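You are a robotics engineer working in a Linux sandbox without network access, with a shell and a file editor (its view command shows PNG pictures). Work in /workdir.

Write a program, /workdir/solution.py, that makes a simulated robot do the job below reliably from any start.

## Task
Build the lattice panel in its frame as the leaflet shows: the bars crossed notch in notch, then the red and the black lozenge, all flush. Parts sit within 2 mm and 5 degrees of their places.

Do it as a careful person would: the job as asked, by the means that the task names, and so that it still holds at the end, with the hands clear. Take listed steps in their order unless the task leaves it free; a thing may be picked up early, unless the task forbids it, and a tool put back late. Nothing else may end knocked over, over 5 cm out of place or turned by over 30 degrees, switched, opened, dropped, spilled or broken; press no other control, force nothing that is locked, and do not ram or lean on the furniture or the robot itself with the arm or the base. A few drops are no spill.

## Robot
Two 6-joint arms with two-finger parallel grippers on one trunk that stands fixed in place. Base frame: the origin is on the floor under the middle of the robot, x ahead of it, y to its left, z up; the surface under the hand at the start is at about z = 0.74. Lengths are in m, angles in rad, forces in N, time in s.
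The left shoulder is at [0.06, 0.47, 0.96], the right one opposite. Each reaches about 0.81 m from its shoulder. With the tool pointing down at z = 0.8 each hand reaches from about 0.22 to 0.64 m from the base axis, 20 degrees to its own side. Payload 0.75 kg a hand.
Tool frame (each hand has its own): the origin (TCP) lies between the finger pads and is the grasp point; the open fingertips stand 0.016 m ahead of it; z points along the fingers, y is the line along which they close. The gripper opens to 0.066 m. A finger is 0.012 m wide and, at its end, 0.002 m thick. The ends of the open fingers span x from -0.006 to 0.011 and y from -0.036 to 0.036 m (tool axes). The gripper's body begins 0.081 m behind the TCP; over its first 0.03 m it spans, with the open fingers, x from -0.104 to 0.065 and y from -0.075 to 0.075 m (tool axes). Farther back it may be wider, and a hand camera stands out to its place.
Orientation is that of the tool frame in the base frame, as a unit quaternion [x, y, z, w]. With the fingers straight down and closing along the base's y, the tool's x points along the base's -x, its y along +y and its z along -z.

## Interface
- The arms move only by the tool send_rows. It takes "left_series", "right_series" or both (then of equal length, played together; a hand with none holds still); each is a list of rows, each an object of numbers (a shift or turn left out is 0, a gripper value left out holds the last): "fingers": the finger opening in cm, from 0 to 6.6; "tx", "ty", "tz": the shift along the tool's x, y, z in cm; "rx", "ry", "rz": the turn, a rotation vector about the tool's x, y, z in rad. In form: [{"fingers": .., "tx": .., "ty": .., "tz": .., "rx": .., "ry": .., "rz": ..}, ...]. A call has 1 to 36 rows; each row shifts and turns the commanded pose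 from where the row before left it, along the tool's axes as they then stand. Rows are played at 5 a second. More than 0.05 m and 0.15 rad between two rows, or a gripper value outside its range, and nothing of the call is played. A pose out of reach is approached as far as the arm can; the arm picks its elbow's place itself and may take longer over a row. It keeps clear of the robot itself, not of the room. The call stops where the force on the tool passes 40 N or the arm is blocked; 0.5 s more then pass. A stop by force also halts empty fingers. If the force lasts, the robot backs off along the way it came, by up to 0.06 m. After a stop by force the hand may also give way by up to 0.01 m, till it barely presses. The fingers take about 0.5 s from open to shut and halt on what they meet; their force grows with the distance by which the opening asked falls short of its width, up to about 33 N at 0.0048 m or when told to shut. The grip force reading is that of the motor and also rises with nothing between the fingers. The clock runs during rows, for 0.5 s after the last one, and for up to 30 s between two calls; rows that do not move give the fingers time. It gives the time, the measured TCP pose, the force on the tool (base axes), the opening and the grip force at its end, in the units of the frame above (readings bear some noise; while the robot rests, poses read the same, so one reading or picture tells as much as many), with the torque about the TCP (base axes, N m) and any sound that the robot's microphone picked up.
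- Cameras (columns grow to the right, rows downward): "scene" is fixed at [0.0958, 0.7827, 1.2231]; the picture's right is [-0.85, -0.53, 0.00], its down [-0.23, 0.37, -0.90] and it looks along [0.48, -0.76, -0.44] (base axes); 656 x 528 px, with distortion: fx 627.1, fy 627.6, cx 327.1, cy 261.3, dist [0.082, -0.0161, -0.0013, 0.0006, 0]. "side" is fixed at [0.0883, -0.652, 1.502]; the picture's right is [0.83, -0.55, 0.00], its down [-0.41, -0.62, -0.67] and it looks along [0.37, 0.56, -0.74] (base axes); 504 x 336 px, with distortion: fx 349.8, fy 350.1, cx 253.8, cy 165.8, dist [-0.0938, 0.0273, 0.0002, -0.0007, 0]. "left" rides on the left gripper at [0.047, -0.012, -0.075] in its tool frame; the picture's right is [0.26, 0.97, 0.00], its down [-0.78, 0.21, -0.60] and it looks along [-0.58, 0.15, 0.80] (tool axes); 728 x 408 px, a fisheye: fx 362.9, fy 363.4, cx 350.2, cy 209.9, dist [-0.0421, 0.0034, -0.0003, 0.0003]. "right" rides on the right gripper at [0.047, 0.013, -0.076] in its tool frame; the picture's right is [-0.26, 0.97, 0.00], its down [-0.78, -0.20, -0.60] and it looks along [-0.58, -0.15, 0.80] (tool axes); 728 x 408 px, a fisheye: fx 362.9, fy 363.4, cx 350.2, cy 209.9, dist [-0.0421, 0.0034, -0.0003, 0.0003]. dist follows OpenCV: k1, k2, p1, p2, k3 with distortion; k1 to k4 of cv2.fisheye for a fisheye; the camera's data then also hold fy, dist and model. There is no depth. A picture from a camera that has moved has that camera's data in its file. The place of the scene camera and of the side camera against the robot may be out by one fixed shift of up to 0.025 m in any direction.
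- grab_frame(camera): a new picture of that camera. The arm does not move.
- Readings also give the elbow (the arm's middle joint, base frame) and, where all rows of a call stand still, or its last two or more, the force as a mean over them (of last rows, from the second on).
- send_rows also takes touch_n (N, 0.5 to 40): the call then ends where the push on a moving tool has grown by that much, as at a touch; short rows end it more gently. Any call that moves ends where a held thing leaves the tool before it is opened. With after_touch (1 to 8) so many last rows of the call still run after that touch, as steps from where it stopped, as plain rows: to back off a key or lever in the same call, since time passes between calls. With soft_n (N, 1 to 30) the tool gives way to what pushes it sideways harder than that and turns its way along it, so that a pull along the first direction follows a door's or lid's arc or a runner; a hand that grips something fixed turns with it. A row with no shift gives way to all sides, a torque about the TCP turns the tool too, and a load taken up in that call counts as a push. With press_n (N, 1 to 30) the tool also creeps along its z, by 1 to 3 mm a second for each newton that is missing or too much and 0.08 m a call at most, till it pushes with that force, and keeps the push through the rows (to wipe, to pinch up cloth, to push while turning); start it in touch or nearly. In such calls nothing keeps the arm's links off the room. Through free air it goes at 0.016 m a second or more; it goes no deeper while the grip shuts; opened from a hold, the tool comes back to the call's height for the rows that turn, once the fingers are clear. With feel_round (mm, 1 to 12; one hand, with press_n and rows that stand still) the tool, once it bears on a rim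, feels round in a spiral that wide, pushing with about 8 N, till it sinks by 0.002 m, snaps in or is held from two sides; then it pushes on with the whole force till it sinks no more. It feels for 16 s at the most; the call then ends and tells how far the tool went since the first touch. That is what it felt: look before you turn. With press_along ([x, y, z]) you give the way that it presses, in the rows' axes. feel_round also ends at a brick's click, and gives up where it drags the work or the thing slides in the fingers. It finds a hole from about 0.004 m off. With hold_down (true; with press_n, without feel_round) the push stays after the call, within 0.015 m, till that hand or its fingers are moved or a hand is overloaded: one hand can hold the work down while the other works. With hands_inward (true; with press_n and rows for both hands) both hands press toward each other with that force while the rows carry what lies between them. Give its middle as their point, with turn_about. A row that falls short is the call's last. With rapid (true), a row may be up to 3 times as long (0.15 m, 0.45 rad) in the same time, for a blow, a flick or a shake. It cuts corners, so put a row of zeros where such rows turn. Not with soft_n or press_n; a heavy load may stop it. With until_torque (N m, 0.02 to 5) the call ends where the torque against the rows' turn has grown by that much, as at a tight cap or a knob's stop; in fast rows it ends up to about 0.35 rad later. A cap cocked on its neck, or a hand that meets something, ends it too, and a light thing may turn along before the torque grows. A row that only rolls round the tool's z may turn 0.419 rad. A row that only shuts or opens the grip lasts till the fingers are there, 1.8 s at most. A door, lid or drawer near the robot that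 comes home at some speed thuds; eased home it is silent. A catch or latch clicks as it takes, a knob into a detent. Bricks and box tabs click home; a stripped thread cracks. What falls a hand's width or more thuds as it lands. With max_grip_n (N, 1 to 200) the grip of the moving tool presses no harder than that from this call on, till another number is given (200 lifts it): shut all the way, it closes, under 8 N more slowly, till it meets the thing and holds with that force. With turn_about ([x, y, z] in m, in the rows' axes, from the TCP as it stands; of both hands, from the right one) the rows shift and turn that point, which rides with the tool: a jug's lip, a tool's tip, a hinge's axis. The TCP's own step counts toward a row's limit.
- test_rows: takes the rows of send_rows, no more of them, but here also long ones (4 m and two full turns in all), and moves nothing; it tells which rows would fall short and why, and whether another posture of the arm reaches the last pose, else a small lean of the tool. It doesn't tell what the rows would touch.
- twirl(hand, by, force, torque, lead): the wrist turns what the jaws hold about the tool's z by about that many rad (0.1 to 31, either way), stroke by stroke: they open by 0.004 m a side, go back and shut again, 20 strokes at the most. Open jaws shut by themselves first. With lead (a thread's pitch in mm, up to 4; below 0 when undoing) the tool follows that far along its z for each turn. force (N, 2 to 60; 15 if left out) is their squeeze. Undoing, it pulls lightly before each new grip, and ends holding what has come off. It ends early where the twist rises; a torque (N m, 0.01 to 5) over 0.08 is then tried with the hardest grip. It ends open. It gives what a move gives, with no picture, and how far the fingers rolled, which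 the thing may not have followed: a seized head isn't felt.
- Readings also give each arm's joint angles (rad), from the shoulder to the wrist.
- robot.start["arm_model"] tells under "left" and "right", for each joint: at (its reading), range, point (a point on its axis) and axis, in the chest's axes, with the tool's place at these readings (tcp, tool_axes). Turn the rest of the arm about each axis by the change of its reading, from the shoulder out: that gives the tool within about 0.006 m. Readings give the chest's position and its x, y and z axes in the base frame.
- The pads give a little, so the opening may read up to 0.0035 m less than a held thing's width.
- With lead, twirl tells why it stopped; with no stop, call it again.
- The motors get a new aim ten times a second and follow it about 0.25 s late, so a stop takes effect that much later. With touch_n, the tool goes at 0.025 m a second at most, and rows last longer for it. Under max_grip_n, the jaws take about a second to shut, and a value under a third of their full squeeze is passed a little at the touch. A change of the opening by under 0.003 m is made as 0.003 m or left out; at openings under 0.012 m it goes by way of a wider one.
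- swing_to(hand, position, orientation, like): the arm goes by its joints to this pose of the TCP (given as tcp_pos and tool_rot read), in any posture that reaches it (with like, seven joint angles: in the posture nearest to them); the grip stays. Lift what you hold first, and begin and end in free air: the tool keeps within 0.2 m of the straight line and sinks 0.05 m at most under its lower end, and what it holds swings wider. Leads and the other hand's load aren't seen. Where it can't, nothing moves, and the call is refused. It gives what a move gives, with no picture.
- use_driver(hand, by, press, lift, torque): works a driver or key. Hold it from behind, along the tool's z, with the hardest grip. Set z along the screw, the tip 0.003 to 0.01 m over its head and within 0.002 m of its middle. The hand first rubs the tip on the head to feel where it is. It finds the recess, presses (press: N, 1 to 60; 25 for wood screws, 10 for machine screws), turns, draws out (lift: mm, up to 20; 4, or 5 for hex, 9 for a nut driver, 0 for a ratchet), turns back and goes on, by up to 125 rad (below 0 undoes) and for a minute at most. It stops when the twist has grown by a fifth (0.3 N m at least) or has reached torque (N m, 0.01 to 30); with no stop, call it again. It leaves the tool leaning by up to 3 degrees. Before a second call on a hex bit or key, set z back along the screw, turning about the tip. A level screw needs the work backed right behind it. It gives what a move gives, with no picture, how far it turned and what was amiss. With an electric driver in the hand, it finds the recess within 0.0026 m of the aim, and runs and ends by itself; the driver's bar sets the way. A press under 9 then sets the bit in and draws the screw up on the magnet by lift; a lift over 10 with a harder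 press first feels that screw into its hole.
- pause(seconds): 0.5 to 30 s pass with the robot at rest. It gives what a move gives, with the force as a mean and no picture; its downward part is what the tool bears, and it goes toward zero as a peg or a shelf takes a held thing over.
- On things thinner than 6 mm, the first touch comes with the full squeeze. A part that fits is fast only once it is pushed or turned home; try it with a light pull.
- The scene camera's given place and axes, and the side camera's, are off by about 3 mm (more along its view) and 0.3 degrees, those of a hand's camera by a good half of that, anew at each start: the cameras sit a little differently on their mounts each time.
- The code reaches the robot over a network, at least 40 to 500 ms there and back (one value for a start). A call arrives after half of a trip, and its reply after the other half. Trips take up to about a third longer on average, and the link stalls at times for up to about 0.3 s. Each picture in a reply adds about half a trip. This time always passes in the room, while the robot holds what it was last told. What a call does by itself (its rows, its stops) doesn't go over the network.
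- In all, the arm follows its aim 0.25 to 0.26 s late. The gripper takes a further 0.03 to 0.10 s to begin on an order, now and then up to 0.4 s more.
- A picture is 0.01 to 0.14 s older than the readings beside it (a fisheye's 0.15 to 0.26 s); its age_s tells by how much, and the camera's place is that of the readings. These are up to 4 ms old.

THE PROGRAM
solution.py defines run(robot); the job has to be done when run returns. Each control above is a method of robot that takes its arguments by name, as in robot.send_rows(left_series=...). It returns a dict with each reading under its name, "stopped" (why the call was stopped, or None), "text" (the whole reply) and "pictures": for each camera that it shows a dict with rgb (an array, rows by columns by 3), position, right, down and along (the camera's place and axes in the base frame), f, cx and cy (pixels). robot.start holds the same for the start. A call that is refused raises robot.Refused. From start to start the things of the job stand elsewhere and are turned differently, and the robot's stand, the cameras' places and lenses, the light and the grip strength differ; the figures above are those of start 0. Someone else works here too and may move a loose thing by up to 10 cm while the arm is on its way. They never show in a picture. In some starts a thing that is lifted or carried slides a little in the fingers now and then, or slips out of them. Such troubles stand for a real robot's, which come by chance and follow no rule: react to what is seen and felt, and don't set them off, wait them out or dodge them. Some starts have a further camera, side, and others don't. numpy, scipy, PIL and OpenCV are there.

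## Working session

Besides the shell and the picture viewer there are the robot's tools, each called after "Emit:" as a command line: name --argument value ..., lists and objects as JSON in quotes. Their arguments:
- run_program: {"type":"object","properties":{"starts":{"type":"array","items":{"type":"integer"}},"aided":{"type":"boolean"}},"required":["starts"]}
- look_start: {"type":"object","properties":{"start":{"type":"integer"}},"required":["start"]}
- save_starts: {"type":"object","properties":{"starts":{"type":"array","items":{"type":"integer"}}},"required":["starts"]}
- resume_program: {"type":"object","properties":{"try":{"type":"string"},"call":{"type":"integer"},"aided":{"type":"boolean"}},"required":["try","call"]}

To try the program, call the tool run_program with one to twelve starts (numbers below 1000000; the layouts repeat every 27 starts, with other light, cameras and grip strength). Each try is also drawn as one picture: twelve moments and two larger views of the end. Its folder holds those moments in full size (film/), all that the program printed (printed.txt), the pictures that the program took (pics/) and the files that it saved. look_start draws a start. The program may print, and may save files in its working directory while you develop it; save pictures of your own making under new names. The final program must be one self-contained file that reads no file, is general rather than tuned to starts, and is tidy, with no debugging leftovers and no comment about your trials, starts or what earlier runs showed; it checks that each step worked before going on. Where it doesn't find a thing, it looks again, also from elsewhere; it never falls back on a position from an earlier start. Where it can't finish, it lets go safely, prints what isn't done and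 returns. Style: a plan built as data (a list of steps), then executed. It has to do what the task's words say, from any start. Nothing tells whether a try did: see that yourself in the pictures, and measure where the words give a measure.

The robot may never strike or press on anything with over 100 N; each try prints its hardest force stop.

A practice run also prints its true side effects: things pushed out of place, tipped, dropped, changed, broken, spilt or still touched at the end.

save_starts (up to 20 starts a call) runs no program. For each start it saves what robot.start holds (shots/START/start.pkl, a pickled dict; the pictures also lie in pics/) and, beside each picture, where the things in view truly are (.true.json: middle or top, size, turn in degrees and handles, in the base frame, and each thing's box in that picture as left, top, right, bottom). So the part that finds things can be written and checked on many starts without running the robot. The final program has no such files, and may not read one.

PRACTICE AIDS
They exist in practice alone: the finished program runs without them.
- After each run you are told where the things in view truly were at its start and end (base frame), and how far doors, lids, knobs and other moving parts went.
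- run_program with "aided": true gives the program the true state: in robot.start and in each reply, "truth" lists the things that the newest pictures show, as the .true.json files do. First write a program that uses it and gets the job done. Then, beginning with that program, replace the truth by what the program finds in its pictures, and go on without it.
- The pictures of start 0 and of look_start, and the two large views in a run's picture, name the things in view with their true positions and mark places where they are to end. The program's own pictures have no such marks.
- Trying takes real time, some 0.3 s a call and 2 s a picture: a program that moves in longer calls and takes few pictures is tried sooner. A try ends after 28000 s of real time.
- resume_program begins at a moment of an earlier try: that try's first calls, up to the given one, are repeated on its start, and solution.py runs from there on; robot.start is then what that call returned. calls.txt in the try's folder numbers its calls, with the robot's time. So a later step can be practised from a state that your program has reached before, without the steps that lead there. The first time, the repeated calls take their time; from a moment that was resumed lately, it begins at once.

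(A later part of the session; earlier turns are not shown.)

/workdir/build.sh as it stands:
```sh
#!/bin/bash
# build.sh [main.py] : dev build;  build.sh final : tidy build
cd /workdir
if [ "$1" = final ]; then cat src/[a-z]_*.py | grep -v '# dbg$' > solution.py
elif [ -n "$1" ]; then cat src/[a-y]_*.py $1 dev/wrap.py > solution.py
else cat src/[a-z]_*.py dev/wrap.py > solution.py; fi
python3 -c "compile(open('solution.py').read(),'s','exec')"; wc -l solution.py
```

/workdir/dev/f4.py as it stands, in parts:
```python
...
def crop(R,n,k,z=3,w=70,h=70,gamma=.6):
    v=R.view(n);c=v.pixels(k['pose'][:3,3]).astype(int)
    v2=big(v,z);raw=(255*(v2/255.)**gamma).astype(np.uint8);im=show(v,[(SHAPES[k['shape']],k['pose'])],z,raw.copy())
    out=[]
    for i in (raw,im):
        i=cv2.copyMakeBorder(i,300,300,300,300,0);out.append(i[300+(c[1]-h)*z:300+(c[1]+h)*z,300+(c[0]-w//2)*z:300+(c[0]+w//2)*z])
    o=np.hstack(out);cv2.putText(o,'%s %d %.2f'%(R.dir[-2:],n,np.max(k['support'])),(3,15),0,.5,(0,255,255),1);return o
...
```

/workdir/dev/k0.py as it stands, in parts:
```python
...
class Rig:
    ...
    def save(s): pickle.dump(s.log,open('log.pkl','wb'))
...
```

```bash
cd /workdir && grep -v '# dbg$' src/f_routes.py
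```

```text
# ---------------------------------------------------------------- choosing grips and routes
# Every choice has a cost: about 1 is a little awkward, and infinite cannot be done.

LEANS = np.arange(-25, 46, 5) * DEG
RELAY_COST, HANDOVER_COST, PUSH_COST = 2.5, 8.0, 30.0
RELEASE, RUN_UP = 15 * MM, 8 * MM

# Where the fingertips go: mm from the middle, mm under the top, cost. Deep and central grips hold best.
BAR_GRIPS = [(-12, 16, 0), (12, 16, 0.1), (-17, 16, 0.3), (17, 16, 0.4), (-23, 16, 1), (23, 16, 1.1), (-29, 15, 1.8),
             (-20, 11, 2.5), (-44, 14, 4)]
SLAT_GRIPS = [(-1, 14.5, 0), (-1, 12, 0.4), (4, 12, 0.6), (-6, 12, 0.7), (-1, 9.5, 1.3), (-4, 7, 2.5), (-14, 9, 3)]
# On a part that lies flat, the first grip leaves room for the other hand to take it over.
FLAT_BAR_GRIPS = [(-29, 7, 0), (29, 7, 0), (-14, 7, 0), (14, 7, 0)]
FLAT_SLAT_GRIPS = [(-18, 6, 0), (-8, 6, 0), (4, 6, 0), (16, 6, 0.2), (-27, 6, 1.5), (26, 6, 1.5)]


def grip_pose(offset, height, lean):
    """The tool's pose in a part's place, with the fingertips at this offset and height."""
    return hand_pose((offset, 0, height), 0, lean) @ pose(-TIP)


def grips(part):
    """Tool poses in a part's place and their costs: a row for each point to hold it by, a column for each lean."""
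    points = ((SLAT_GRIPS, FLAT_SLAT_GRIPS), (BAR_GRIPS, FLAT_BAR_GRIPS))[part.kind == "bar"][part.flat]
    lean_costs = np.maximum(LEANS / (35 * DEG), -LEANS / (22 * DEG)) ** 2 + 1.5 * ramp(LEANS, 35 * DEG, 45 * DEG)
    lowest = 5 * MM * np.abs(np.sin(LEANS)) - part.size[2] / 2     # a leaning fingertip meets the floor with its corner
    poses = [[grip_pose(offset * MM, max(part.size[2] / 2 - depth * MM, low), lean) for lean, low in zip(LEANS, lowest)]
             for offset, depth, _ in points]
    return np.array(poses), np.array(points)[:, 2:] + lean_costs


def hand_costs(bench, arm, tools, spare=1.0):
    """The arm's effort at these poses, as far as the gripper's body stays clear of the work, the leaflet and the trunk."""
    cost = arm.effort(tools, spare)
    reached = np.isfinite(cost)
    body = carry(tools[reached], BODY)
    room = np.min([body[..., 2] - PANEL, distance_to(bench.leaflet, body), clear_of_trunk(body)], 0).min(-1)
    cost[reached] += np.where(room > (4 + 6 * spare) * MM, 0, np.inf)
    return cost


def crowding(blocks, points):
    """The cost of sets of points coming close to the blocks."""
    middle = points.reshape(-1, 3).mean(0)
    reach = norm(points - middle).max() + 5 * MM
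    nearest = distance_to([b for b in blocks if distance_to([b], middle) < reach], points).min(-1)
    return np.where(nearest > -2 * MM, 6 * ramp(nearest, 2.5 * MM, -2 * MM) ** 2, np.inf)


def ways_to_take(bench, arm, part):
    """Cost, tool pose and opening for each grip, either way round.

    A slat that is hard to reach may be met askew: the closing fingers then turn and tip it into line.
    """
    poses, base = grips(part)
    floor = bench.floor_under(part)
    obstacles = list(bench.obstacles(part))
    if part.kind == "bar" and not part.flat and floor == SLOT_FLOOR:     # the rack is open between its combs
        obstacles = list(blocks_of(bench.panel() + bench.others(part)))
    if not part.flat:
        obstacles.append(np.array([np.r_[Z, min(floor, carry(part.place, part.outline)[:, 2].min())]]))
    best, tools, openings = np.full((2,) + base.shape, np.inf), np.zeros((2,) + poses.shape), np.zeros((2,) + base.shape)
    options = [(0, 0, 10 if floor == PANEL else 15, 0), (0, 0, 7, 0.8)]     # degrees of twist and tip, mm of play, cost
    if part.kind != "bar" and floor == TABLE:
        options = [(0, 0, 23, 0), (0, 0, 15, 0.2), (0, 0, 7, 1)]
        options += [(twist, tip, 17 + abs(twist) * 0.5, 2 + 3 * part.flat + (twist / 28) ** 2 + (tip / 14) ** 2)
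                    for tip in ((0,) if part.flat else (0, 14, -14, 27, -27))
                    for twist in (0, 15, -15, 30, -30, 45, -45) if twist or tip]
    for twist, tip, play, extra in options:
        if extra > best.min() + 1:
            continue
        skew = spin(Z, twist * DEG) @ spin(X, tip * DEG)
        askew = skew @ poses
        askew[..., :3, 3] += (carry(poses, [TIP]) - carry(askew, [TIP]))[..., 0, :]
        candidates = (part.place @ HALF_TURNS)[:, None, None] @ askew
        opening = part.size[1] + play * MM
        cost = base + extra + hand_costs(bench, arm, candidates)
        if twist:
            turned = crowding(obstacles, carry(raised(part.place @ spin(Z, twist * DEG), 3 * MM), part.outline))
            cost += np.where(np.abs(carry(poses, [TIP])[..., 0, 0]) < 17 * MM, turned if part.flat else min(6, turned), np.inf)
        for miss in bench.misses:
            cost += 4 * ramp(norm(carry(candidates, [TIP, -0.05 * Z]) - carry(miss, [TIP, -0.05 * Z])).max(-1), 12 * MM, 4 * MM)
        better = cost < best
        if better.any():
            closing = np.concatenate([finger_points(width) for width in np.linspace(opening, part.size[1] + 7 * MM, 1 + int(play / 8))])
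            cost[better] += crowding(obstacles, carry(candidates[better], closing))
            better = cost < best
            best[better], tools[better], openings[better] = cost[better], candidates[better], opening
    return best, tools, openings


def seat_crowding(slot, poses):
    """These tool poses on a part, as they lie in the frame either way round, and what they cost there."""
    around = [(SHAPES["frame"], np.eye(4))] + [(other.shape, other.pose) for other in SLOTS[:min(6, SLOTS.index(slot))]]
    local = (slot.place @ HALF_TURNS).reshape((2,) + (1,) * (poses.ndim - 2) + (4, 4)) @ poses
    steep = 8 * ramp(-poses[..., 2, 2], np.cos(36 * DEG), np.cos(44 * DEG))
    return local, steep + crowding(blocks_of(around), carry(local, finger_points(RELEASE - 4 * MM)))


def seat_costs(bench, arm, slot, poses, spare=1.0):
    local, cost = seat_crowding(slot, poses)
    return cost + hand_costs(bench, arm, bench.frame @ local, spare)


def held_seat_costs(bench, arm, slot):
    """The cost of putting the held part into the slot, either way round."""
    return seat_costs(bench, arm, slot, inverse(arm.held.place)[None], 0.25)[:, 0]


def free_spots(bench, part, avoid=()):
    """Level places on the table where a part can stand with room for the fingers, and their costs."""
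    xs, ys = np.meshgrid(np.arange(0.25, 0.7, 0.016), np.arange(-0.56, 0.6, 0.02))
    middles = np.c_[xs.ravel(), ys.ravel(), np.full(xs.size, TABLE + 3 * MM)]
    middles = middles[bench.room(middles, part) > 17.5 * MM + part.size[1] / 2]
    places = np.array([spin(Z, yaw) for yaw in np.arange(0, 180, 15) * DEG])[None].repeat(len(middles), 0)
    places[..., :3, 3] = middles[:, None]
    axis = carry(places, np.linspace(-0.5, 0.5, 9)[:, None] * X * part.size[0])
    room = np.minimum(bench.room(axis, part), distance_to(avoid, axis)).min(-1) - part.size[1] / 2
    places[..., 2, 3] = TABLE + part.size[2] / 2
    cost = ramp(room, 26.5 * MM, 8.5 * MM) + 1.5 * ramp(-distance_to(bench.table, axis).max(-1), 50 * MM, 12 * MM)
    return places[room > 8.5 * MM], cost[room > 8.5 * MM]


def rail_spots(bench, part):
    """Places on the frame's rails where a part can stand for a moment, and their costs."""
    play = FRAME_OUT - part.size[0] / 2
    places = np.array([bench.frame @ spin(Z, k * np.pi / 2) @ level(121 * MM, along * play, part.size[2] / 2, 90 * DEG)
                       for k in range(4) for along in np.linspace(-0.9, 0.9, 9)])
    room = distance_to(blocks_of(bench.others(part)), carry(places, part.outline)).min(-1)
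    cost = 1.5 + 1.5 * ramp(-distance_to(bench.table, places[:, :3, 3]), 50 * MM, 12 * MM)
    return places[room > 12 * MM], cost[room > 12 * MM]


def spot_costs(bench, arm, spots, poses):
    """The cost of each of these tool poses at each spot, either way round: an array of 2 by spots by poses."""
    places = spots @ HALF_TURNS[:, None]
    return np.stack([hand_costs(bench, arm, places @ grip) for grip in poses], -1)


def roll_after_handover(giver, roll):
    return (roll - SIDE[giver.hand]) % 4


def passing_costs(arm, part, poses, slot):
    """The cost of passing a flat part that is held in these tool poses to the other hand, the right way up for the slot."""
    shift = carry(poses, [TIP])[..., 0, 0] - carry(grips(part)[0][0, 0], TIP)[0]
    lean = np.arctan2(poses[..., 0, 2], -poses[..., 2, 2]) - 17.5 * DEG
    right_way_up = Part(part.kind, part.place, roll_after_handover(arm, part.roll)).roll == slot.roll
    return np.where((np.abs(shift) < 6 * MM) & (np.abs(lean) < 16 * DEG) & right_way_up, HANDOVER_COST + 3 * np.abs(lean), np.inf)


def laying_spots(bench, part, slot):
    """Places where a flat part can be laid, and the cost of going on from each, either way round."""
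    spots, costs = free_spots(bench, part)
    poses, onward = grips(part)[0][0], []
    for arm in bench.arms.values():
        reach = spot_costs(bench, arm, spots, poses)
        onward += [reach + passing_costs(arm, part, poses, slot), reach[::-1] + passing_costs(arm, part.turned(), poses, slot)]
    return spots, costs + np.min(onward, (0, 3)) + 1.5 * norm(spots[:, :2, 3] - part.place[:2, 3])


class Relay:
    """The spots where a part may be stood on its way to a slot, and the cost of going on from each."""

    def __init__(self, bench, slot):
        self.slot, (poses, base) = slot, grips(slot)
        self.spots, self.onward = (np.concatenate(both) for both in zip(free_spots(bench, slot), rail_spots(bench, slot)))
        self.direct = {hand: seat_costs(bench, arm, slot, poses).min(0) for hand, arm in bench.arms.items()}
        self.at_spots = {hand: spot_costs(bench, arm, self.spots, poses[0]).min(0) for hand, arm in bench.arms.items()}
        self.onward += RELAY_COST + np.min([(self.at_spots[h] + (base + self.direct[h]).min(0)).min(1) for h in HANDS], 0)

    def finish(self, arm, part):
        """For each grip of this arm, the least cost of getting the part into the slot."""
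        if part.flat:
            passing = [passing_costs(arm, way, grips(part)[0], self.slot) for way in (part, part.turned())]
            return np.minimum(passing, HANDOVER_COST + 2 * RELAY_COST)
        return np.minimum(self.direct[arm.hand], (self.at_spots[arm.hand] + self.onward[:, None]).min(0, initial=np.inf))


@dataclass
class Take:
    cost: float
    arm: Arm
    part: Part
    grip: np.ndarray = None     # the tool's pose in the part's place; None where the part has to be pushed clear first
    opening: float = 0.0


def best_take(bench, part, finish=lambda arm, part: 0):
    """The cheapest way to take a part, given the further costs by arm and grip."""
    takes = []
    for arm in bench.arms.values():
        cost, tools, openings = ways_to_take(bench, arm, part)
        cost += finish(arm, part)
        at = np.unravel_index(cost.argmin(), cost.shape)
        takes.append(Take(cost[at], arm, part, inverse(part.place) @ tools[at], openings[at]))
        if part.flat and bench.floor_under(part) == TABLE:
            takes.append(Take(PUSH_COST, arm, part))
    return min(takes, key=lambda take: take.cost)


def fingertips_on(point):
    """Tool poses in which the shut fingertips rest on a point, and their costs."""
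    options = list(itertools.product(np.arange(-120, 121, 15) * DEG, np.arange(-20, 51, 10) * DEG))
    tools = np.array([hand_pose(point, yaw, lean) @ pose(-TIP) for yaw, lean in options])
    tools[:, 2, 3] += point[2] - carry(tools, finger_points(0))[..., 2].min(1)
    return tools, np.abs(np.array(options)[:, 1] - 2 * DEG) * 2


def touching_pose(bench, arm, part, offset=0.0):
    """The cost and the tool's pose for resting the shut fingertips on top of a part."""
    tools, cost = fingertips_on(carry(part.place, (offset, 0, part.size[2] / 2)))
    cost += hand_costs(bench, arm, tools) + 0.3 * np.abs(tools[:, :3, 0] @ part.place[:3, 0])
    cost += crowding(blocks_of(bench.others(part)), carry(tools, finger_points(0)))
    return cost.min(), tools[cost.argmin()]


def best_push(bench, part):
    """The arm, its first pose and its shift for pushing a flat part over the table to where it is best to grip."""
    outline = carry(part.place, part.outline * (1, 1, 0))
    least_room = min(bench.room(outline, part).min() - 1 * MM, 3 * MM)
    without, shares = copy.copy(bench), np.linspace(0.1, 1, 10)[:, None, None]
    without.loose, options = [other for other in bench.loose if other is not part], []
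    for inward in (X, Y, -X, -Y):
        behind = carry(part.place, -inward * (part.size / 2 + RUN_UP))
        tools, cost = fingertips_on(np.r_[behind[:2], TABLE + 1.5 * MM])
        ahead = part.place[:3, :3] @ inward
        cost += 3 * (tools[:, :3, 0] @ ahead) ** 2 + crowding(bench.obstacles(), carry(tools, finger_points(0)))
        tools, cost = tools[np.isfinite(cost)], cost[np.isfinite(cost)]
        for length in (25, 40, 55, 75, 100, 130, 165) if len(tools) else ():
            shifts = [turn(Z * swerve * DEG) @ ahead * length * MM for swerve in (0, 3, -3, 6, -6, 10, -10)]
            for shift in [shift for shift in shifts if bench.room(outline + shares * shift, part).min() > least_room][:1]:
                pushed = part.moved(pose(shift - 1.5 * RUN_UP * ahead))
                grip = min(ways_to_take(without, taker, pushed)[0].min() for taker in bench.arms.values())
                total = cost + min(grip, 15 - 0.04 * length) + 0.02 * length
                total += np.max([crowding(without.obstacles(), carry(tools, finger_points(0)) + share * shift) for share in shares], 0)
                for arm in bench.arms.values():
                    totals = total + hand_costs(bench, arm, tools) + hand_costs(bench, arm, pose(shift) @ tools)
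                    options.append((totals.min(), arm, tools[totals.argmin()], shift))
    cost, arm, tool, shift = min(options, key=lambda option: option[0], default=[np.inf] * 4)
    if not np.isfinite(cost):
        raise Trouble("a flat part is hemmed in")
    return arm, tool, shift


def side_views(bench, part, distance):
    """The ways to see a part from the side, at a slant, best first: cost, arm, tool pose and line of sight."""
    middle, sight, options = part.place[:3, 3], turn(-Y * 22 * DEG) @ Z, []
    for arm in bench.arms.values():
        eye = arm.model.mount[:3, 3]
        standoff = pose(-eye - (distance + 0.35 * part.size[0]) * sight)
        tools = np.array([bench.cleared(arm, hand_pose(middle, yaw * DEG, lean * DEG) @ standoff)
                          for yaw in range(-90, 91, 15) for lean in (-15, 0, 15, 30)])
        rays = unit(middle - carry(tools, [eye])[:, 0])
        off_centre = np.arccos((rays * (tools[:, :3, :3] @ sight)).sum(1).clip(-1, 1))
        cost = (arm.effort(tools) + (off_centre / (10 * DEG)) ** 2 + 3 * (unit(rays[:, :2]) @ part.place[:2, 0]) ** 2
                + 2 * np.abs(np.arccos(-rays[:, 2]) - 42 * DEG) + 0.3 * norm(arm.model.joints(tools) - arm.q)
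                + 3 * norm(tools[:, :3, 3] - arm.tool[:3, 3]) + 10 * bool(arm.held))
        options += zip(cost, itertools.repeat(arm), tools, rays)
    return sorted(options, key=lambda option: option[0])


# ---------------------------------------------------------------- where the frame can go

FRAME_RIM = np.concatenate([carry(spin(Z, k * np.pi / 2), [(FRAME_OUT, y, -20 * MM) for y in np.linspace(-1, 1, 45) * FRAME_OUT])
                            for k in range(4)])
RAIL_GRIPS = np.array([spin(Z, k * np.pi / 2) @ level(122 * MM, along * PITCH / 2, 0, 90 * DEG) @ half @ grip_pose(0, -10 * MM, lean * DEG)
                       for k in range(4) for along in (-3, -1, 1, 3) for half in HALF_TURNS for lean in (-15, 0, 15, 30)])
RAIL_OPENING = 32 * MM


def swept_block(bench, shift):
    corners = carry(bench.frame, FRAME_RIM)[:, :2]
    return upright_block(np.concatenate([corners, corners + shift[:2]]), PANEL)


def in_the_way(bench, shift):
    """The loose parts that the frame would meet on this shift."""
    steps = np.linspace(0, 1, 2 + int(norm(shift) / 0.02))[1:, None, None] * shift
    back, slab = inverse(bench.frame), FRAME_SLAB.blocks
    room = lambda points: distance_to(slab, carry(back, points) * (1, 1, 0) - 10 * MM * Z).min()
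    outlines = [(part, carry(part.place, part.outline)) for part in bench.loose]
    return [part for part, points in outlines if room(points) < -3 * MM or room(points - steps) < min(9 * MM, room(points) - 1 * MM)]


def can_shift(bench, shift):
    """Whether the frame stays on the table and clear of the fixtures on this shift."""
    rim = carry(bench.frame, FRAME_RIM)
    room = lambda points: np.minimum(distance_to(bench.fixtures, points), distance_to(bench.leaflet, points)).min()
    path = rim + np.linspace(0, 1, 2 + int(norm(shift) / 0.02))[1:, None, None] * shift
    return distance_to(bench.table, rim + shift).max() < 35 * MM and room(path) > min(10 * MM, room(rim) - 2 * MM)


def rail_grip(bench, shift):
    """The cost, the arm and its grip on a rail for shifting the frame. A pull in line with its middle is best."""
    tools = bench.frame @ RAIL_GRIPS
    arm_of_force = tools[:, :3, 3] + tools[:, :3, :3] @ TIP - bench.frame[:3, 3]
    cost = (np.cross(arm_of_force, unit(shift))[:, 2] / 0.045) ** 2 + (arm_of_force @ shift < 0) + (1 + tools[:, 2, 2]) * 5
    beside = finger_points(RAIL_OPENING)
    blocks = np.concatenate([blocks_of(bench.panel()[1:] + bench.others()), bench.fixtures])
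    cost += crowding(blocks, carry(tools, beside)) + crowding(bench.fixtures, carry(pose(shift) @ tools, beside))
    totals = [(cost + hand_costs(bench, arm, tools) + hand_costs(bench, arm, pose(shift) @ tools), arm) for arm in bench.arms.values()]
    total, arm = min(totals, key=lambda option: option[0].min())
    return total.min(), arm, RAIL_GRIPS[total.argmin()]


def best_shift(bench, slots):
    """The shift of the frame, maybe none, that best brings these slots within reach; the first one has to be."""
    shifts = [np.array([x, y, 0]) * MM for x in range(-200, 31, 10) for y in range(-120, 121, 10) if np.hypot(x, y) > 15]
    shifts = np.array([np.zeros(3)] + [shift for shift in shifts if can_shift(bench, shift)])
    frames = np.array([pose(shift) @ bench.frame for shift in shifts])
    totals = np.where(norm(shifts) > 0, 10 + 50 * norm(shifts), 0)
    for slot in slots:
        poses, base = grips(slot)
        local, cost = seat_crowding(slot, poses)
        usable = np.isfinite(cost + base)
        tools = frames[:, None] @ local[usable]
        costs = [2 * (hand_costs(bench, arm, tools) + (cost + base)[usable]).min(1)
                 + RELAY_COST * (hand == ("right" if slot.kind == "bar" else "left")) * (2 if slot.kind == "bar" else 0.4)
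                 for hand, arm in bench.arms.items()]
        totals += np.minimum(np.min(costs, 0), 1000 if slot is slots[0] else 25)
    best, least = shifts[0], totals[0]
    for k in np.argsort(totals):
        if totals[k] < least:
            total = totals[k] + sum(RELAY_COST * (4 if p.kind == "bar" or p.flat else 1) for p in in_the_way(bench, shifts[k]))
            total += rail_grip(bench, shifts[k])[0] if total < least else 0
            if total < least:
                best, least = shifts[k], total
    return best
```

```bash
cd /workdir && ./build.sh final && md5sum solution.py && cp solution.py /tmp/final_034.py && grep -nE "note\(|truth|dbg|open\(|pickle|import os|start0" solution.py
```

```text
2108 solution.py
2851ab889186bcc5098232dcdec1f2d8  solution.py
```

Emit:
run_program --starts '[1023,1024,1025,1026,1027,1028,1029,1030,1031,1032,1033,1034]'

```text
start 1023: the program ran to its end; ended at 993 s after 528 calls; force stops 0; side effects: none; picture: runs/034_start1023/film.png
truly, at the start (base frame, m): lattice frame middle [0.538, -0.03, 0.752], turned -90.0 degrees; notched lattice bar middle [0.562, 0.337, 0.756], turned 9.0 degrees; notched lattice bar middle [0.568, 0.303, 0.756], turned 9.0 degrees; notched lattice bar middle [0.574, 0.27, 0.756], turned 9.0 degrees; notched lattice bar middle [0.579, 0.236, 0.756], turned 9.0 degrees; notched lattice bar middle [0.585, 0.203, 0.756], turned 9.0 degrees; notched lattice bar middle [0.59, 0.169, 0.756], turned 9.0 degrees; red lacquered slat middle [0.358, -0.14, 0.749], turned 24.0 degrees; red lacquered slat middle [0.669, -0.254, 0.749], turned 12.0 degrees; red lacquered slat middle [0.606, -0.516, 0.749], turned 115.0 degrees; red lacquered slat middle [0.661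, -0.302, 0.749], turned -4.0 degrees; black lacquered slat middle [0.458, -0.265, 0.755], turned 0.0 degrees; black lacquered slat middle [0.537, -0.23, 0.749], turned -177.0 degrees; black lacquered slat middle [0.375, -0.362, 0.749], turned 47.0 degrees; black lacquered slat middle [0.421, -0.551, 0.749], turned 36.0 degrees; black lacquered slat middle [0.657, -0.396, 0.749], turned 141.0 degrees
truly, at the end (base frame, m): lattice frame middle [0.577, -0.039, 0.752], turned -95.0 degrees; notched lattice bar middle [0.577, -0.04, 0.754], turned -5.0 degrees; notched lattice bar middle [0.582, 0.019, 0.754], turned -5.0 degrees; notched lattice bar middle [0.572, -0.097, 0.754], turned -5.0 degrees; notched lattice bar middle [0.635, -0.044, 0.754], turned -95.0 degrees; notched lattice bar middle [0.577, -0.039, 0.754], turned -95.0 degrees; notched lattice bar middle [0.519, -0.035, 0.754], turned -95.0 degrees; red lacquered slat middle [0.608, -0.013, 0.753], turned 131.0 degrees; red lacquered slat middle [0.55, -0.008, 0.753], turned 40.0 degrees; red lacquered slat middle [0.546, -0.066, 0.753], turned 130.0 degrees; red lacquered slat middle [0.604, -0.071, 0.753], turned 41.0 degrees; black lacquered slat middle [0.554, 0.05, 0.753], turned 40.0 degrees; black lacquered slat middle [0.493, -0.003, 0.753], turned -140.0 degrees; black lacquered slat middle [0.613, 0.045, 0.753], turned 130.0 degrees; black lacquered slat middle [0.666, -0.017, 0.753], turned 131.0 degrees; black lacquered slat middle [0.662, -0.075, 0.753], turned -140.0 degrees
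bring the frame within reach: the frame is not where it was
The panel is built.

start 1024: the program ran to its end; ended at 1043 s after 539 calls; force stops 0; side effects: none; picture: runs/034_start1024/film.png
truly, at the start (base frame, m): lattice frame middle [0.483, 0.106, 0.752], turned -92.0 degrees; notched lattice bar middle [0.538, 0.491, 0.756], turned -28.0 degrees; notched lattice bar middle [0.522, 0.461, 0.756], turned -28.0 degrees; notched lattice bar middle [0.506, 0.43, 0.756], turned -28.0 degrees; notched lattice bar middle [0.491, 0.4, 0.756], turned -28.0 degrees; notched lattice bar middle [0.475, 0.37, 0.756], turned -28.0 degrees; notched lattice bar middle [0.459, 0.34, 0.756], turned -28.0 degrees; red lacquered slat middle [0.627, -0.085, 0.749], turned -168.0 degrees; red lacquered slat middle [0.408, -0.251, 0.755], turned 0.0 degrees; red lacquered slat middle [0.393, -0.404, 0.749], turned -173.0 degrees; red lacquered slat middle [0.512, -0.285, 0.755], turned 0.0 degrees; black lacquered slat middle [0.408, -0.115, 0.755], turned 0.0 degrees; black lacquered slat middle [0.393, -0.072, 0.749], turned -158.0 degrees; black lacquered slat middle [0.29, 0.038, 0.749], turned -77.0 degrees; black lacquered slat middle [0.597, -0.346, 0.749], turned -99.0 degrees; black lacquered slat middle [0.3, -0.161, 0.749], turned -35.0 degrees
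truly, at the end (base frame, m): 
The panel is built.

start 1025: the program ran to its end; ended at 1144 s after 640 calls; force stops 0; side effects: none; picture: runs/034_start1025/film.png
truly, at the start (base frame, m): lattice frame middle [0.545, -0.043, 0.752], turned -88.0 degrees; notched lattice bar middle [0.614, 0.335, 0.756], turned -1.0 degrees; notched lattice bar middle [0.614, 0.301, 0.756], turned -1.0 degrees; notched lattice bar middle [0.613, 0.267, 0.756], turned -1.0 degrees; notched lattice bar middle [0.649, 0.439, 0.75], turned 3.0 degrees; notched lattice bar middle [0.612, 0.199, 0.756], turned -1.0 degrees; notched lattice bar middle [0.611, 0.165, 0.756], turned -1.0 degrees; red lacquered slat middle [0.518, -0.553, 0.749], turned -18.0 degrees; red lacquered slat middle [0.422, -0.225, 0.749], turned 27.0 degrees; red lacquered slat middle [0.733, -0.285, 0.749], turned 69.0 degrees; red lacquered slat middle [0.41, -0.436, 0.749], turned -50.0 degrees; black lacquered slat middle [0.508, -0.265, 0.755], turned 0.0 degrees; black lacquered slat middle [0.51, -0.502, 0.749], turned -24.0 degrees; black lacquered slat middle [0.388, -0.334, 0.749], turned -103.0 degrees; black lacquered slat middle [0.508, -0.435, 0.755], turned 0.0 degrees; black lacquered slat middle [0.781, -0.397, 0.749], turned 40.0 degrees
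truly, at the end (base frame, m): 
fit upper bar 1: the right hand has no proper hold of the bar
The panel is built.

start 1026: the program ran to its end; ended at 1056 s after 521 calls; force stops 0; side effects: none; picture: runs/034_start1026/film.png
truly, at the start (base frame, m): lattice frame middle [0.483, 0.0, 0.752], turned -88.0 degrees; notched lattice bar middle [0.458, 0.359, 0.756], turned -4.0 degrees; notched lattice bar middle [0.456, 0.325, 0.756], turned -4.0 degrees; notched lattice bar middle [0.454, 0.291, 0.756], turned -4.0 degrees; notched lattice bar middle [0.451, 0.257, 0.756], turned -4.0 degrees; notched lattice bar middle [0.564, 0.426, 0.75], turned 179.0 degrees; notched lattice bar middle [0.447, 0.189, 0.756], turned -4.0 degrees; red lacquered slat middle [0.361, -0.27, 0.749], turned -69.0 degrees; red lacquered slat middle [0.673, -0.252, 0.749], turned -112.0 degrees; red lacquered slat middle [0.562, -0.283, 0.755], turned 0.0 degrees; red lacquered slat middle [0.562, -0.385, 0.755], turned 0.0 degrees; black lacquered slat middle [0.368, -0.424, 0.749], turned -74.0 degrees; black lacquered slat middle [0.458, -0.283, 0.755], turned 0.0 degrees; black lacquered slat middle [0.376, -0.194, 0.749], turned 34.0 degrees; black lacquered slat middle [0.443, -0.435, 0.749], turned 145.0 degrees; black lacquered slat middle [0.624, -0.162, 0.749], turned -180.0 degrees
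truly, at the end (base frame, m): 
fit black slat 2: a black slat is not where it was
The panel is built.

start 1027: the program ran to its end; ended at 867 s after 501 calls; force stops 0; side effects: none; picture: runs/034_start1027/film.png
truly, at the start (base frame, m): lattice frame middle [0.601, 0.1, 0.752], turned -82.0 degrees; notched lattice bar middle [0.547, 0.488, 0.756], turned -3.0 degrees; notched lattice bar middle [0.546, 0.454, 0.756], turned -3.0 degrees; notched lattice bar middle [0.544, 0.42, 0.756], turned -3.0 degrees; notched lattice bar middle [0.542, 0.386, 0.756], turned -3.0 degrees; notched lattice bar middle [0.541, 0.352, 0.756], turned -3.0 degrees; notched lattice bar middle [0.539, 0.318, 0.756], turned -3.0 degrees; red lacquered slat middle [0.396, 0.161, 0.749], turned -109.0 degrees; red lacquered slat middle [0.508, -0.251, 0.755], turned 0.0 degrees; red lacquered slat middle [0.644, -0.403, 0.749], turned -46.0 degrees; red lacquered slat middle [0.612, -0.285, 0.755], turned 0.0 degrees; black lacquered slat middle [0.697, -0.146, 0.749], turned 63.0 degrees; black lacquered slat middle [0.493, -0.362, 0.749], turned 124.0 degrees; black lacquered slat middle [0.418, -0.185, 0.749], turned 7.0 degrees; black lacquered slat middle [0.418, -0.276, 0.749], turned -103.0 degrees; black lacquered slat middle [0.401, -0.067, 0.749], turned 85.0 degrees
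truly, at the end (base frame, m): 
The panel is built.

start 1028: the program ran to its end; ended at 848 s after 472 calls; force stops 0; side effects: none; picture: runs/034_start1028/film.png
truly, at the start (base frame, m): lattice frame middle [0.526, -0.038, 0.752], turned -87.0 degrees; notched lattice bar middle [0.46, 0.315, 0.756], turned 0.0 degrees; notched lattice bar middle [0.46, 0.281, 0.756], turned 0.0 degrees; notched lattice bar middle [0.46, 0.247, 0.756], turned 0.0 degrees; notched lattice bar middle [0.534, 0.437, 0.75], turned -39.0 degrees; notched lattice bar middle [0.46, 0.179, 0.756], turned 0.0 degrees; notched lattice bar middle [0.46, 0.145, 0.756], turned 0.0 degrees; red lacquered slat middle [0.313, -0.513, 0.749], turned -23.0 degrees; red lacquered slat middle [0.585, -0.203, 0.749], turned -3.0 degrees; red lacquered slat middle [0.512, -0.333, 0.755], turned 0.0 degrees; red lacquered slat middle [0.337, -0.185, 0.749], turned -154.0 degrees; black lacquered slat middle [0.408, -0.265, 0.755], turned 0.0 degrees; black lacquered slat middle [0.294, -0.417, 0.749], turned 132.0 degrees; black lacquered slat middle [0.425, -0.534, 0.749], turned 117.0 degrees; black lacquered slat middle [0.689, -0.351, 0.749], turned 144.0 degrees; black lacquered slat middle [0.626, -0.281, 0.749], turned -144.0 degrees
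truly, at the end (base frame, m): 
The panel is built.

start 1029: the program ran to its end; ended at 945 s after 461 calls; force stops 0; side effects: none; picture: runs/034_start1029/film.png
truly, at the start (base frame, m): lattice frame middle [0.491, 0.094, 0.752], turned -89.0 degrees; notched lattice bar middle [0.434, 0.455, 0.756], turned 2.0 degrees; notched lattice bar middle [0.435, 0.421, 0.756], turned 2.0 degrees; notched lattice bar middle [0.436, 0.387, 0.756], turned 2.0 degrees; notched lattice bar middle [0.437, 0.353, 0.756], turned 2.0 degrees; notched lattice bar middle [0.438, 0.319, 0.756], turned 2.0 degrees; notched lattice bar middle [0.439, 0.285, 0.756], turned 2.0 degrees; red lacquered slat middle [0.3, -0.276, 0.749], turned 84.0 degrees; red lacquered slat middle [0.637, -0.317, 0.749], turned 178.0 degrees; red lacquered slat middle [0.512, -0.183, 0.755], turned 0.0 degrees; red lacquered slat middle [0.707, -0.211, 0.749], turned -48.0 degrees; black lacquered slat middle [0.523, -0.384, 0.749], turned -45.0 degrees; black lacquered slat middle [0.308, -0.157, 0.749], turned -71.0 degrees; black lacquered slat middle [0.573, -0.064, 0.749], turned 172.0 degrees; black lacquered slat middle [0.408, -0.285, 0.755], turned 0.0 degrees; black lacquered slat middle [0.512, -0.115, 0.755], turned 0.0 degrees
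truly, at the end (base frame, m): 
The panel is built.

start 1030: the program ran to its end; ended at 899 s after 463 calls; force stops 0; side effects: none; picture: runs/034_start1030/film.png
truly, at the start (base frame, m): lattice frame middle [0.475, -0.01, 0.752], turned -90.0 degrees; notched lattice bar middle [0.414, 0.379, 0.756], turned 4.0 degrees; notched lattice bar middle [0.416, 0.345, 0.756], turned 4.0 degrees; notched lattice bar middle [0.418, 0.311, 0.756], turned 4.0 degrees; notched lattice bar middle [0.47, 0.465, 0.75], turned -16.0 degrees; notched lattice bar middle [0.423, 0.243, 0.756], turned 4.0 degrees; notched lattice bar middle [0.425, 0.209, 0.756], turned 4.0 degrees; red lacquered slat middle [0.369, -0.179, 0.749], turned -13.0 degrees; red lacquered slat middle [0.408, -0.351, 0.755], turned 0.0 degrees; red lacquered slat middle [0.623, -0.197, 0.749], turned 162.0 degrees; red lacquered slat middle [0.602, -0.299, 0.749], turned -136.0 degrees; black lacquered slat middle [0.414, -0.474, 0.749], turned -51.0 degrees; black lacquered slat middle [0.408, -0.283, 0.755], turned 0.0 degrees; black lacquered slat middle [0.408, -0.317, 0.755], turned 0.0 degrees; black lacquered slat middle [0.642, -0.464, 0.749], turned 43.0 degrees; black lacquered slat middle [0.657, -0.277, 0.749], turned 79.0 degrees
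truly, at the end (base frame, m): lattice frame middle [0.473, -0.012, 0.752], turned -90.0 degrees; notched lattice bar middle [0.472, -0.07, 0.754], turned 180.0 degrees; notched lattice bar middle [0.473, 0.046, 0.754], turned 0.0 degrees; notched lattice bar middle [0.472, -0.012, 0.754], turned 0.0 degrees; notched lattice bar middle [0.414, -0.011, 0.754], turned -90.0 degrees; notched lattice bar middle [0.473, -0.012, 0.754], turned -91.0 degrees; notched lattice bar middle [0.53, -0.012, 0.754], turned -90.0 degrees; red lacquered slat middle [0.444, 0.017, 0.753], turned 44.0 degrees; red lacquered slat middle [0.443, -0.041, 0.753], turned -46.0 degrees; red lacquered slat middle [0.501, -0.041, 0.753], turned -135.0 degrees; red lacquered slat middle [0.502, 0.017, 0.753], turned -45.0 degrees; black lacquered slat middle [0.502, 0.075, 0.753], turned 134.0 degrees; black lacquered slat middle [0.385, 0.017, 0.753], turned 44.0 degrees; black lacquered slat middle [0.501, -0.099, 0.753], turned 45.0 degrees; black lacquered slat middle [0.56, 0.017, 0.753], turned 135.0 degrees; black lacquered slat middle [0.559, -0.041, 0.753], turned 44.0 degrees
The panel is built.

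start 1031: the program ran to its end; ended at 1038 s after 539 calls; force stops 0; side effects: none; picture: runs/034_start1031/film.png
truly, at the start (base frame, m): lattice frame middle [0.489, 0.153, 0.752], turned -94.0 degrees; notched lattice bar middle [0.46, 0.534, 0.756], turned 21.0 degrees; notched lattice bar middle [0.473, 0.502, 0.756], turned 21.0 degrees; notched lattice bar middle [0.485, 0.471, 0.756], turned 21.0 degrees; notched lattice bar middle [0.497, 0.439, 0.756], turned 21.0 degrees; notched lattice bar middle [0.509, 0.407, 0.756], turned 21.0 degrees; notched lattice bar middle [0.521, 0.375, 0.756], turned 21.0 degrees; red lacquered slat middle [0.573, -0.2, 0.749], turned 91.0 degrees; red lacquered slat middle [0.319, -0.217, 0.749], turned 31.0 degrees; red lacquered slat middle [0.338, -0.301, 0.749], turned 133.0 degrees; red lacquered slat middle [0.515, -0.339, 0.749], turned -169.0 degrees; black lacquered slat middle [0.408, -0.065, 0.755], turned 0.0 degrees; black lacquered slat middle [0.6, -0.053, 0.749], turned 140.0 degrees; black lacquered slat middle [0.311, -0.041, 0.749], turned -90.0 degrees; black lacquered slat middle [0.441, -0.373, 0.749], turned 125.0 degrees; black lacquered slat middle [0.474, -0.012, 0.749], turned -178.0 degrees
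truly, at the end (base frame, m): lattice frame middle [0.484, 0.149, 0.752], turned -95.0 degrees; notched lattice bar middle [0.478, 0.092, 0.754], turned -5.0 degrees; notched lattice bar middle [0.483, 0.149, 0.754], turned -5.0 degrees; notched lattice bar middle [0.488, 0.207, 0.754], turned -5.0 degrees; notched lattice bar middle [0.541, 0.144, 0.754], turned -95.0 degrees; notched lattice bar middle [0.483, 0.149, 0.754], turned -95.0 degrees; notched lattice bar middle [0.426, 0.154, 0.754], turned -95.0 degrees; red lacquered slat middle [0.457, 0.181, 0.753], turned 40.0 degrees; red lacquered slat middle [0.452, 0.123, 0.753], turned -50.0 degrees; red lacquered slat middle [0.51, 0.118, 0.753], turned -139.0 degrees; red lacquered slat middle [0.515, 0.176, 0.753], turned 130.0 degrees; black lacquered slat middle [0.568, 0.113, 0.753], turned 40.0 degrees; black lacquered slat middle [0.399, 0.186, 0.753], turned -140.0 degrees; black lacquered slat middle [0.572, 0.171, 0.753], turned -50.0 degrees; black lacquered slat middle [0.394, 0.128, 0.753], turned 130.0 degrees; black lacquered slat middle [0.52, 0.233, 0.753], turned 130.0 degrees
The panel is built.

start 1032: the program ran to its end; ended at 816 s after 448 calls; force stops 0; side effects: none; picture: runs/034_start1032/film.png
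truly, at the start (base frame, m): 
truly, at the end (base frame, m): 
The panel is built.

start 1033: the program ran to its end; ended at 1179 s after 613 calls; force stops 0; side effects: none; picture: runs/034_start1033/film.png
truly, at the start (base frame, m): lattice frame middle [0.487, 0.007, 0.752], turned -90.0 degrees; notched lattice bar middle [0.415, 0.366, 0.756], turned -10.0 degrees; notched lattice bar middle [0.409, 0.332, 0.756], turned -10.0 degrees; notched lattice bar middle [0.404, 0.299, 0.756], turned -10.0 degrees; notched lattice bar middle [0.398, 0.265, 0.756], turned -10.0 degrees; notched lattice bar middle [0.392, 0.232, 0.756], turned -10.0 degrees; notched lattice bar middle [0.387, 0.198, 0.756], turned -10.0 degrees; red lacquered slat middle [0.301, -0.354, 0.749], turned 106.0 degrees; red lacquered slat middle [0.656, -0.175, 0.749], turned -89.0 degrees; red lacquered slat middle [0.512, -0.283, 0.755], turned 0.0 degrees; red lacquered slat middle [0.512, -0.385, 0.755], turned 0.0 degrees; black lacquered slat middle [0.473, -0.485, 0.749], turned 127.0 degrees; black lacquered slat middle [0.291, -0.136, 0.749], turned -60.0 degrees; black lacquered slat middle [0.303, -0.251, 0.749], turned 25.0 degrees; black lacquered slat middle [0.377, -0.455, 0.749], turned 140.0 degrees; black lacquered slat middle [0.617, -0.4, 0.749], turned -44.0 degrees
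truly, at the end (base frame, m): 
bring the frame within reach: the hand missed the frame's rail
fit black slat 7: the black slat does not sit flush
The panel is built.

start 1034: the program ran to its end; ended at 903 s after 472 calls; force stops 0; side effects: none; picture: runs/034_start1034/film.png
truly, at the start (base frame, m): lattice frame middle [0.534, 0.041, 0.752], turned -92.0 degrees; notched lattice bar middle [0.434, 0.41, 0.756], turned 4.0 degrees; notched lattice bar middle [0.437, 0.376, 0.756], turned 4.0 degrees; notched lattice bar middle [0.439, 0.342, 0.756], turned 4.0 degrees; notched lattice bar middle [0.411, 0.525, 0.75], turned 172.0 degrees; notched lattice bar middle [0.336, 0.067, 0.75], turned 74.0 degrees; notched lattice bar middle [0.445, 0.24, 0.756], turned 4.0 degrees; red lacquered slat middle [0.655, -0.272, 0.749], turned -106.0 degrees; red lacquered slat middle [0.408, -0.301, 0.755], turned 0.0 degrees; red lacquered slat middle [0.592, -0.386, 0.749], turned -173.0 degrees; red lacquered slat middle [0.512, -0.335, 0.755], turned 0.0 degrees; black lacquered slat middle [0.316, -0.291, 0.749], turned -51.0 degrees; black lacquered slat middle [0.408, -0.233, 0.755], turned 0.0 degrees; black lacquered slat middle [0.457, -0.474, 0.749], turned -151.0 degrees; black lacquered slat middle [0.311, -0.43, 0.749], turned 128.0 degrees; black lacquered slat middle [0.614, -0.202, 0.749], turned -153.0 degrees
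truly, at the end (base frame, m): lattice frame middle [0.514, 0.049, 0.752], turned -87.0 degrees; notched lattice bar middle [0.513, 0.049, 0.754], turned 3.0 degrees; notched lattice bar middle [0.511, 0.107, 0.754], turned 3.0 degrees; notched lattice bar middle [0.516, -0.009, 0.754], turned 3.0 degrees; notched lattice bar middle [0.514, 0.049, 0.754], turned 93.0 degrees; notched lattice bar middle [0.456, 0.046, 0.754], turned 93.0 degrees; notched lattice bar middle [0.572, 0.052, 0.754], turned -87.0 degrees; red lacquered slat middle [0.483, 0.076, 0.753], turned -132.0 degrees; red lacquered slat middle [0.544, 0.021, 0.753], turned 48.0 degrees; red lacquered slat middle [0.541, 0.079, 0.753], turned -42.0 degrees; red lacquered slat middle [0.486, 0.018, 0.753], turned -42.0 degrees; black lacquered slat middle [0.489, -0.039, 0.753], turned -43.0 degrees; black lacquered slat middle [0.426, 0.074, 0.753], turned 48.0 degrees; black lacquered slat middle [0.538, 0.137, 0.753], turned -42.0 degrees; black lacquered slat middle [0.428, 0.015, 0.753], turned 138.0 degrees; black lacquered slat middle [0.602, 0.024, 0.753], turned -132.0 degrees
The panel is built.
```

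```bash
cd /workdir; ls runs/034_start1033 runs/034_start1033/film; ls runs/034_start1033/pics | tail -8; ls runs/034_start1033/pics | wc -l; python3 -c "
from PIL import Image
import glob
print(Image.open('runs/034_start1033/film.png').size)
for f in sorted(glob.glob('runs/034_start1033/film/*.png')): print(f, Image.open(f).size)
"; cat dev/ev.py | head -60
```

```text
runs/034_start1033:
calls.txt
film
film.png
pics
printed.txt
solution.py

runs/034_start1033/film:
00_0s.png
01_36s.png
02_88s.png
03_131s.png
04_197s.png
05_275s.png
06_386s.png
07_535s.png
08_733s.png
09_859s.png
10_1008s.png
11_1179s.png
646_right.json
646_right.png
655_right.json
655_right.png
657_right.json
657_right.png
667_right.json
667_right.png
302
(1280, 1000)
runs/034_start1033/film/00_0s.png (640, 400)
runs/034_start1033/film/01_36s.png (640, 400)
runs/034_start1033/film/02_88s.png (640, 400)
runs/034_start1033/film/03_131s.png (640, 400)
runs/034_start1033/film/04_197s.png (640, 400)
runs/034_start1033/film/05_275s.png (640, 400)
runs/034_start1033/film/06_386s.png (640, 400)
runs/034_start1033/film/07_535s.png (640, 400)
runs/034_start1033/film/08_733s.png (640, 400)
runs/034_start1033/film/09_859s.png (640, 400)
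runs/034_start1033/film/10_1008s.png (640, 400)
runs/034_start1033/film/11_1179s.png (640, 400)
from lib import *
# end state by the truth in the log: worst error of each slot's part; and things that moved by themselves
KIND={'notched lattice bar':'bar','red lacquered slat':'red','black lacquered slat':'black'}
def frames(R): return [(i+1,c['out']['truth']) for i,c in enumerate(R.calls) if c.get('out',{}).get('truth')]
if __name__=='__main__':
  for d in sorted(glob.glob('runs/'+sys.argv[1])):
    if not os.path.exists(d+'/log.pkl'): continue
    R=Run(os.path.basename(d));last={};F0=None
    cal=[n for n in R.notes if n['tag']=='cal']
    y=yaw_of(cal[0]['frame']) if cal else 0
    for i,T in frames(R):
        f=[t for t in T if t['name']=='lattice frame']
        if not f: continue
        f=f[0];F=level(*f['centre'][:2],PANEL,y+wrap(f['yaw']*DEG-y,np.pi/2));y=yaw_of(F);F0=F if F0 is None else F0
        for t in T:
            if t['name'] in KIND:
                p=carry(inverse(F),t['centre'])
                for k,s in enumerate(SLOTS):
                    if s.kind==KIND[t['name']] and norm(p-s.place[:3,3])<.012 and abs(wrap(t['yaw']*DEG-y-yaw_of(s.place),np.pi))<.3:
                        last[k]=(i,(p-s.place[:3,3])/MM,wrap(t['yaw']*DEG-y-yaw_of(s.place),np.pi)/DEG,min(t['tilt'],180-t['tilt']))
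    if F0 is None: print(d[5:],'no truth');continue
    print(d[5:],len(last),'seen; oldest',min([v[0] for v in last.values()],default=0),'of',len(R.calls),'max xy %.1f z %.1f yaw %.0f tilt %.0f'%tuple(np.max([(norm(v[1][:2]),v[1][2],abs(v[2]),v[3]) for v in last.values()] or [(0,0,0,0)],0)),'frame moved %.0f mm %.0f deg'%(norm(gap(F,F0)[:2])/MM,gap(F,F0)[5]/DEG),'missing',[k for k in range(18) if k not in last])
```

View /workdir/runs/034_start1033/film.png

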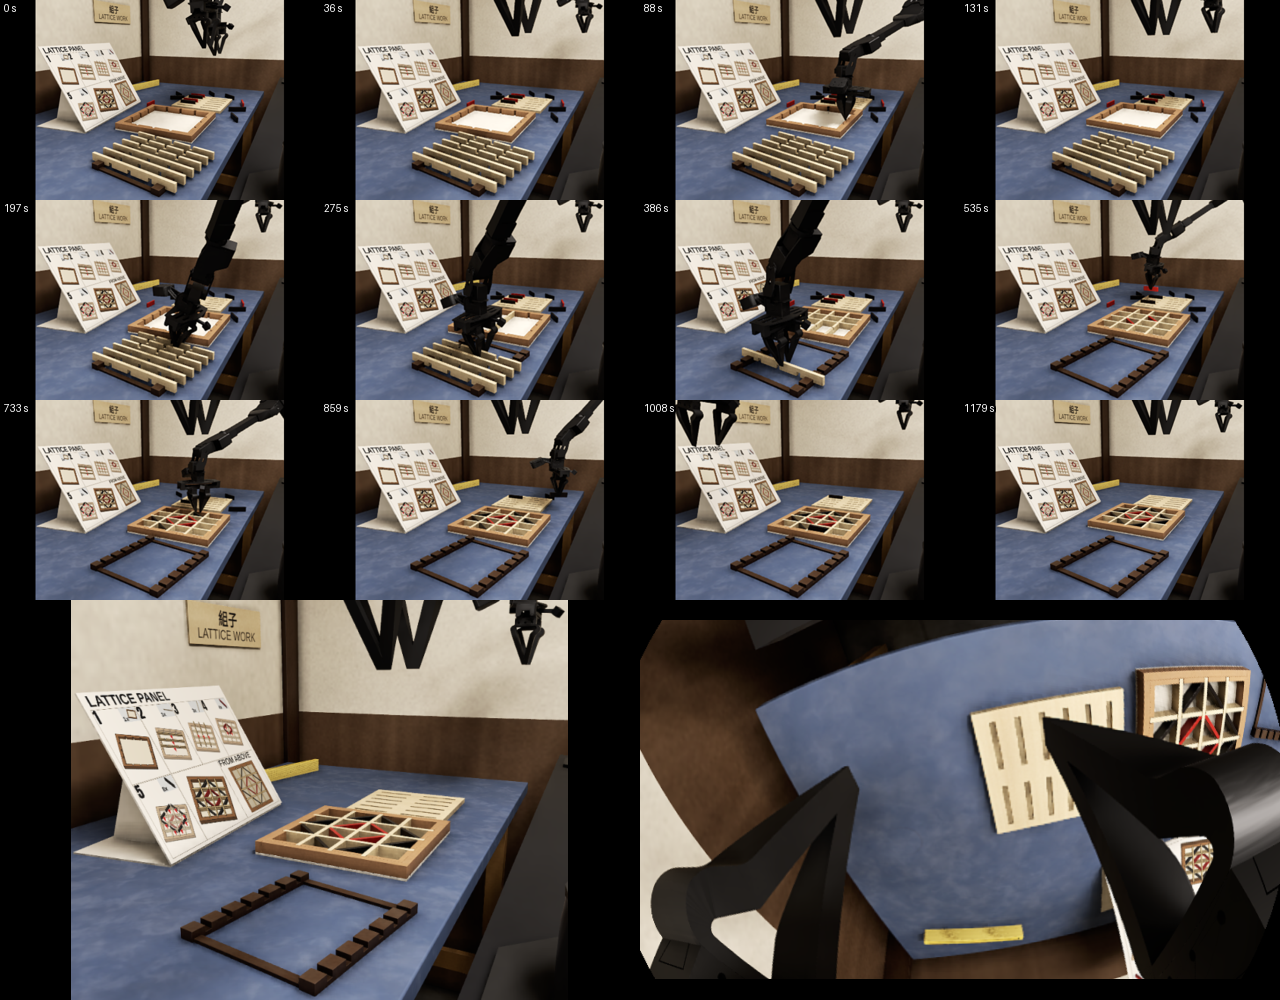

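```bash
cd /workdir && cat > dev/endsheet.py <<'EOF'
import sys, glob, os
from PIL import Image, ImageDraw
runs=sorted(glob.glob('runs/'+sys.argv[1]))
a,b=int(sys.argv[2]),int(sys.argv[3])
runs=runs[a:b]
W,H=728,408
sheet=Image.new('RGB',(2*W,len(runs)*H))
for r,d in enumerate(runs):
    pics=sorted([f for f in glob.glob(d+'/pics/*.png') if f.endswith(('left.png','right.png'))],key=lambda f:int(os.path.basename(f).split('_')[0]))
    im=Image.open(pics[-1]).convert('RGB'); ImageDraw.Draw(im).text((5,5),d[5:]+' '+os.path.basename(pics[-1]),fill=(255,255,0))
    sheet.paste(im,(0,r*H))
    film=Image.open(d+'/film.png').convert('RGB').crop((70,600,570,1000))
    import numpy as np
    sheet.paste(film.crop((100,130,500,354)).resize((W,H),Image.LANCZOS),(W,r*H))
os.makedirs('v',exist_ok=True); sheet.save(sys.argv[4])
EOF
python3 dev/endsheet.py '034*' 0 4 v/e1.png; python3 dev/endsheet.py '034*' 4 8 v/e2.png; python3 dev/endsheet.py '034*' 8 12 v/e3.png
```

```text
(no output)
```

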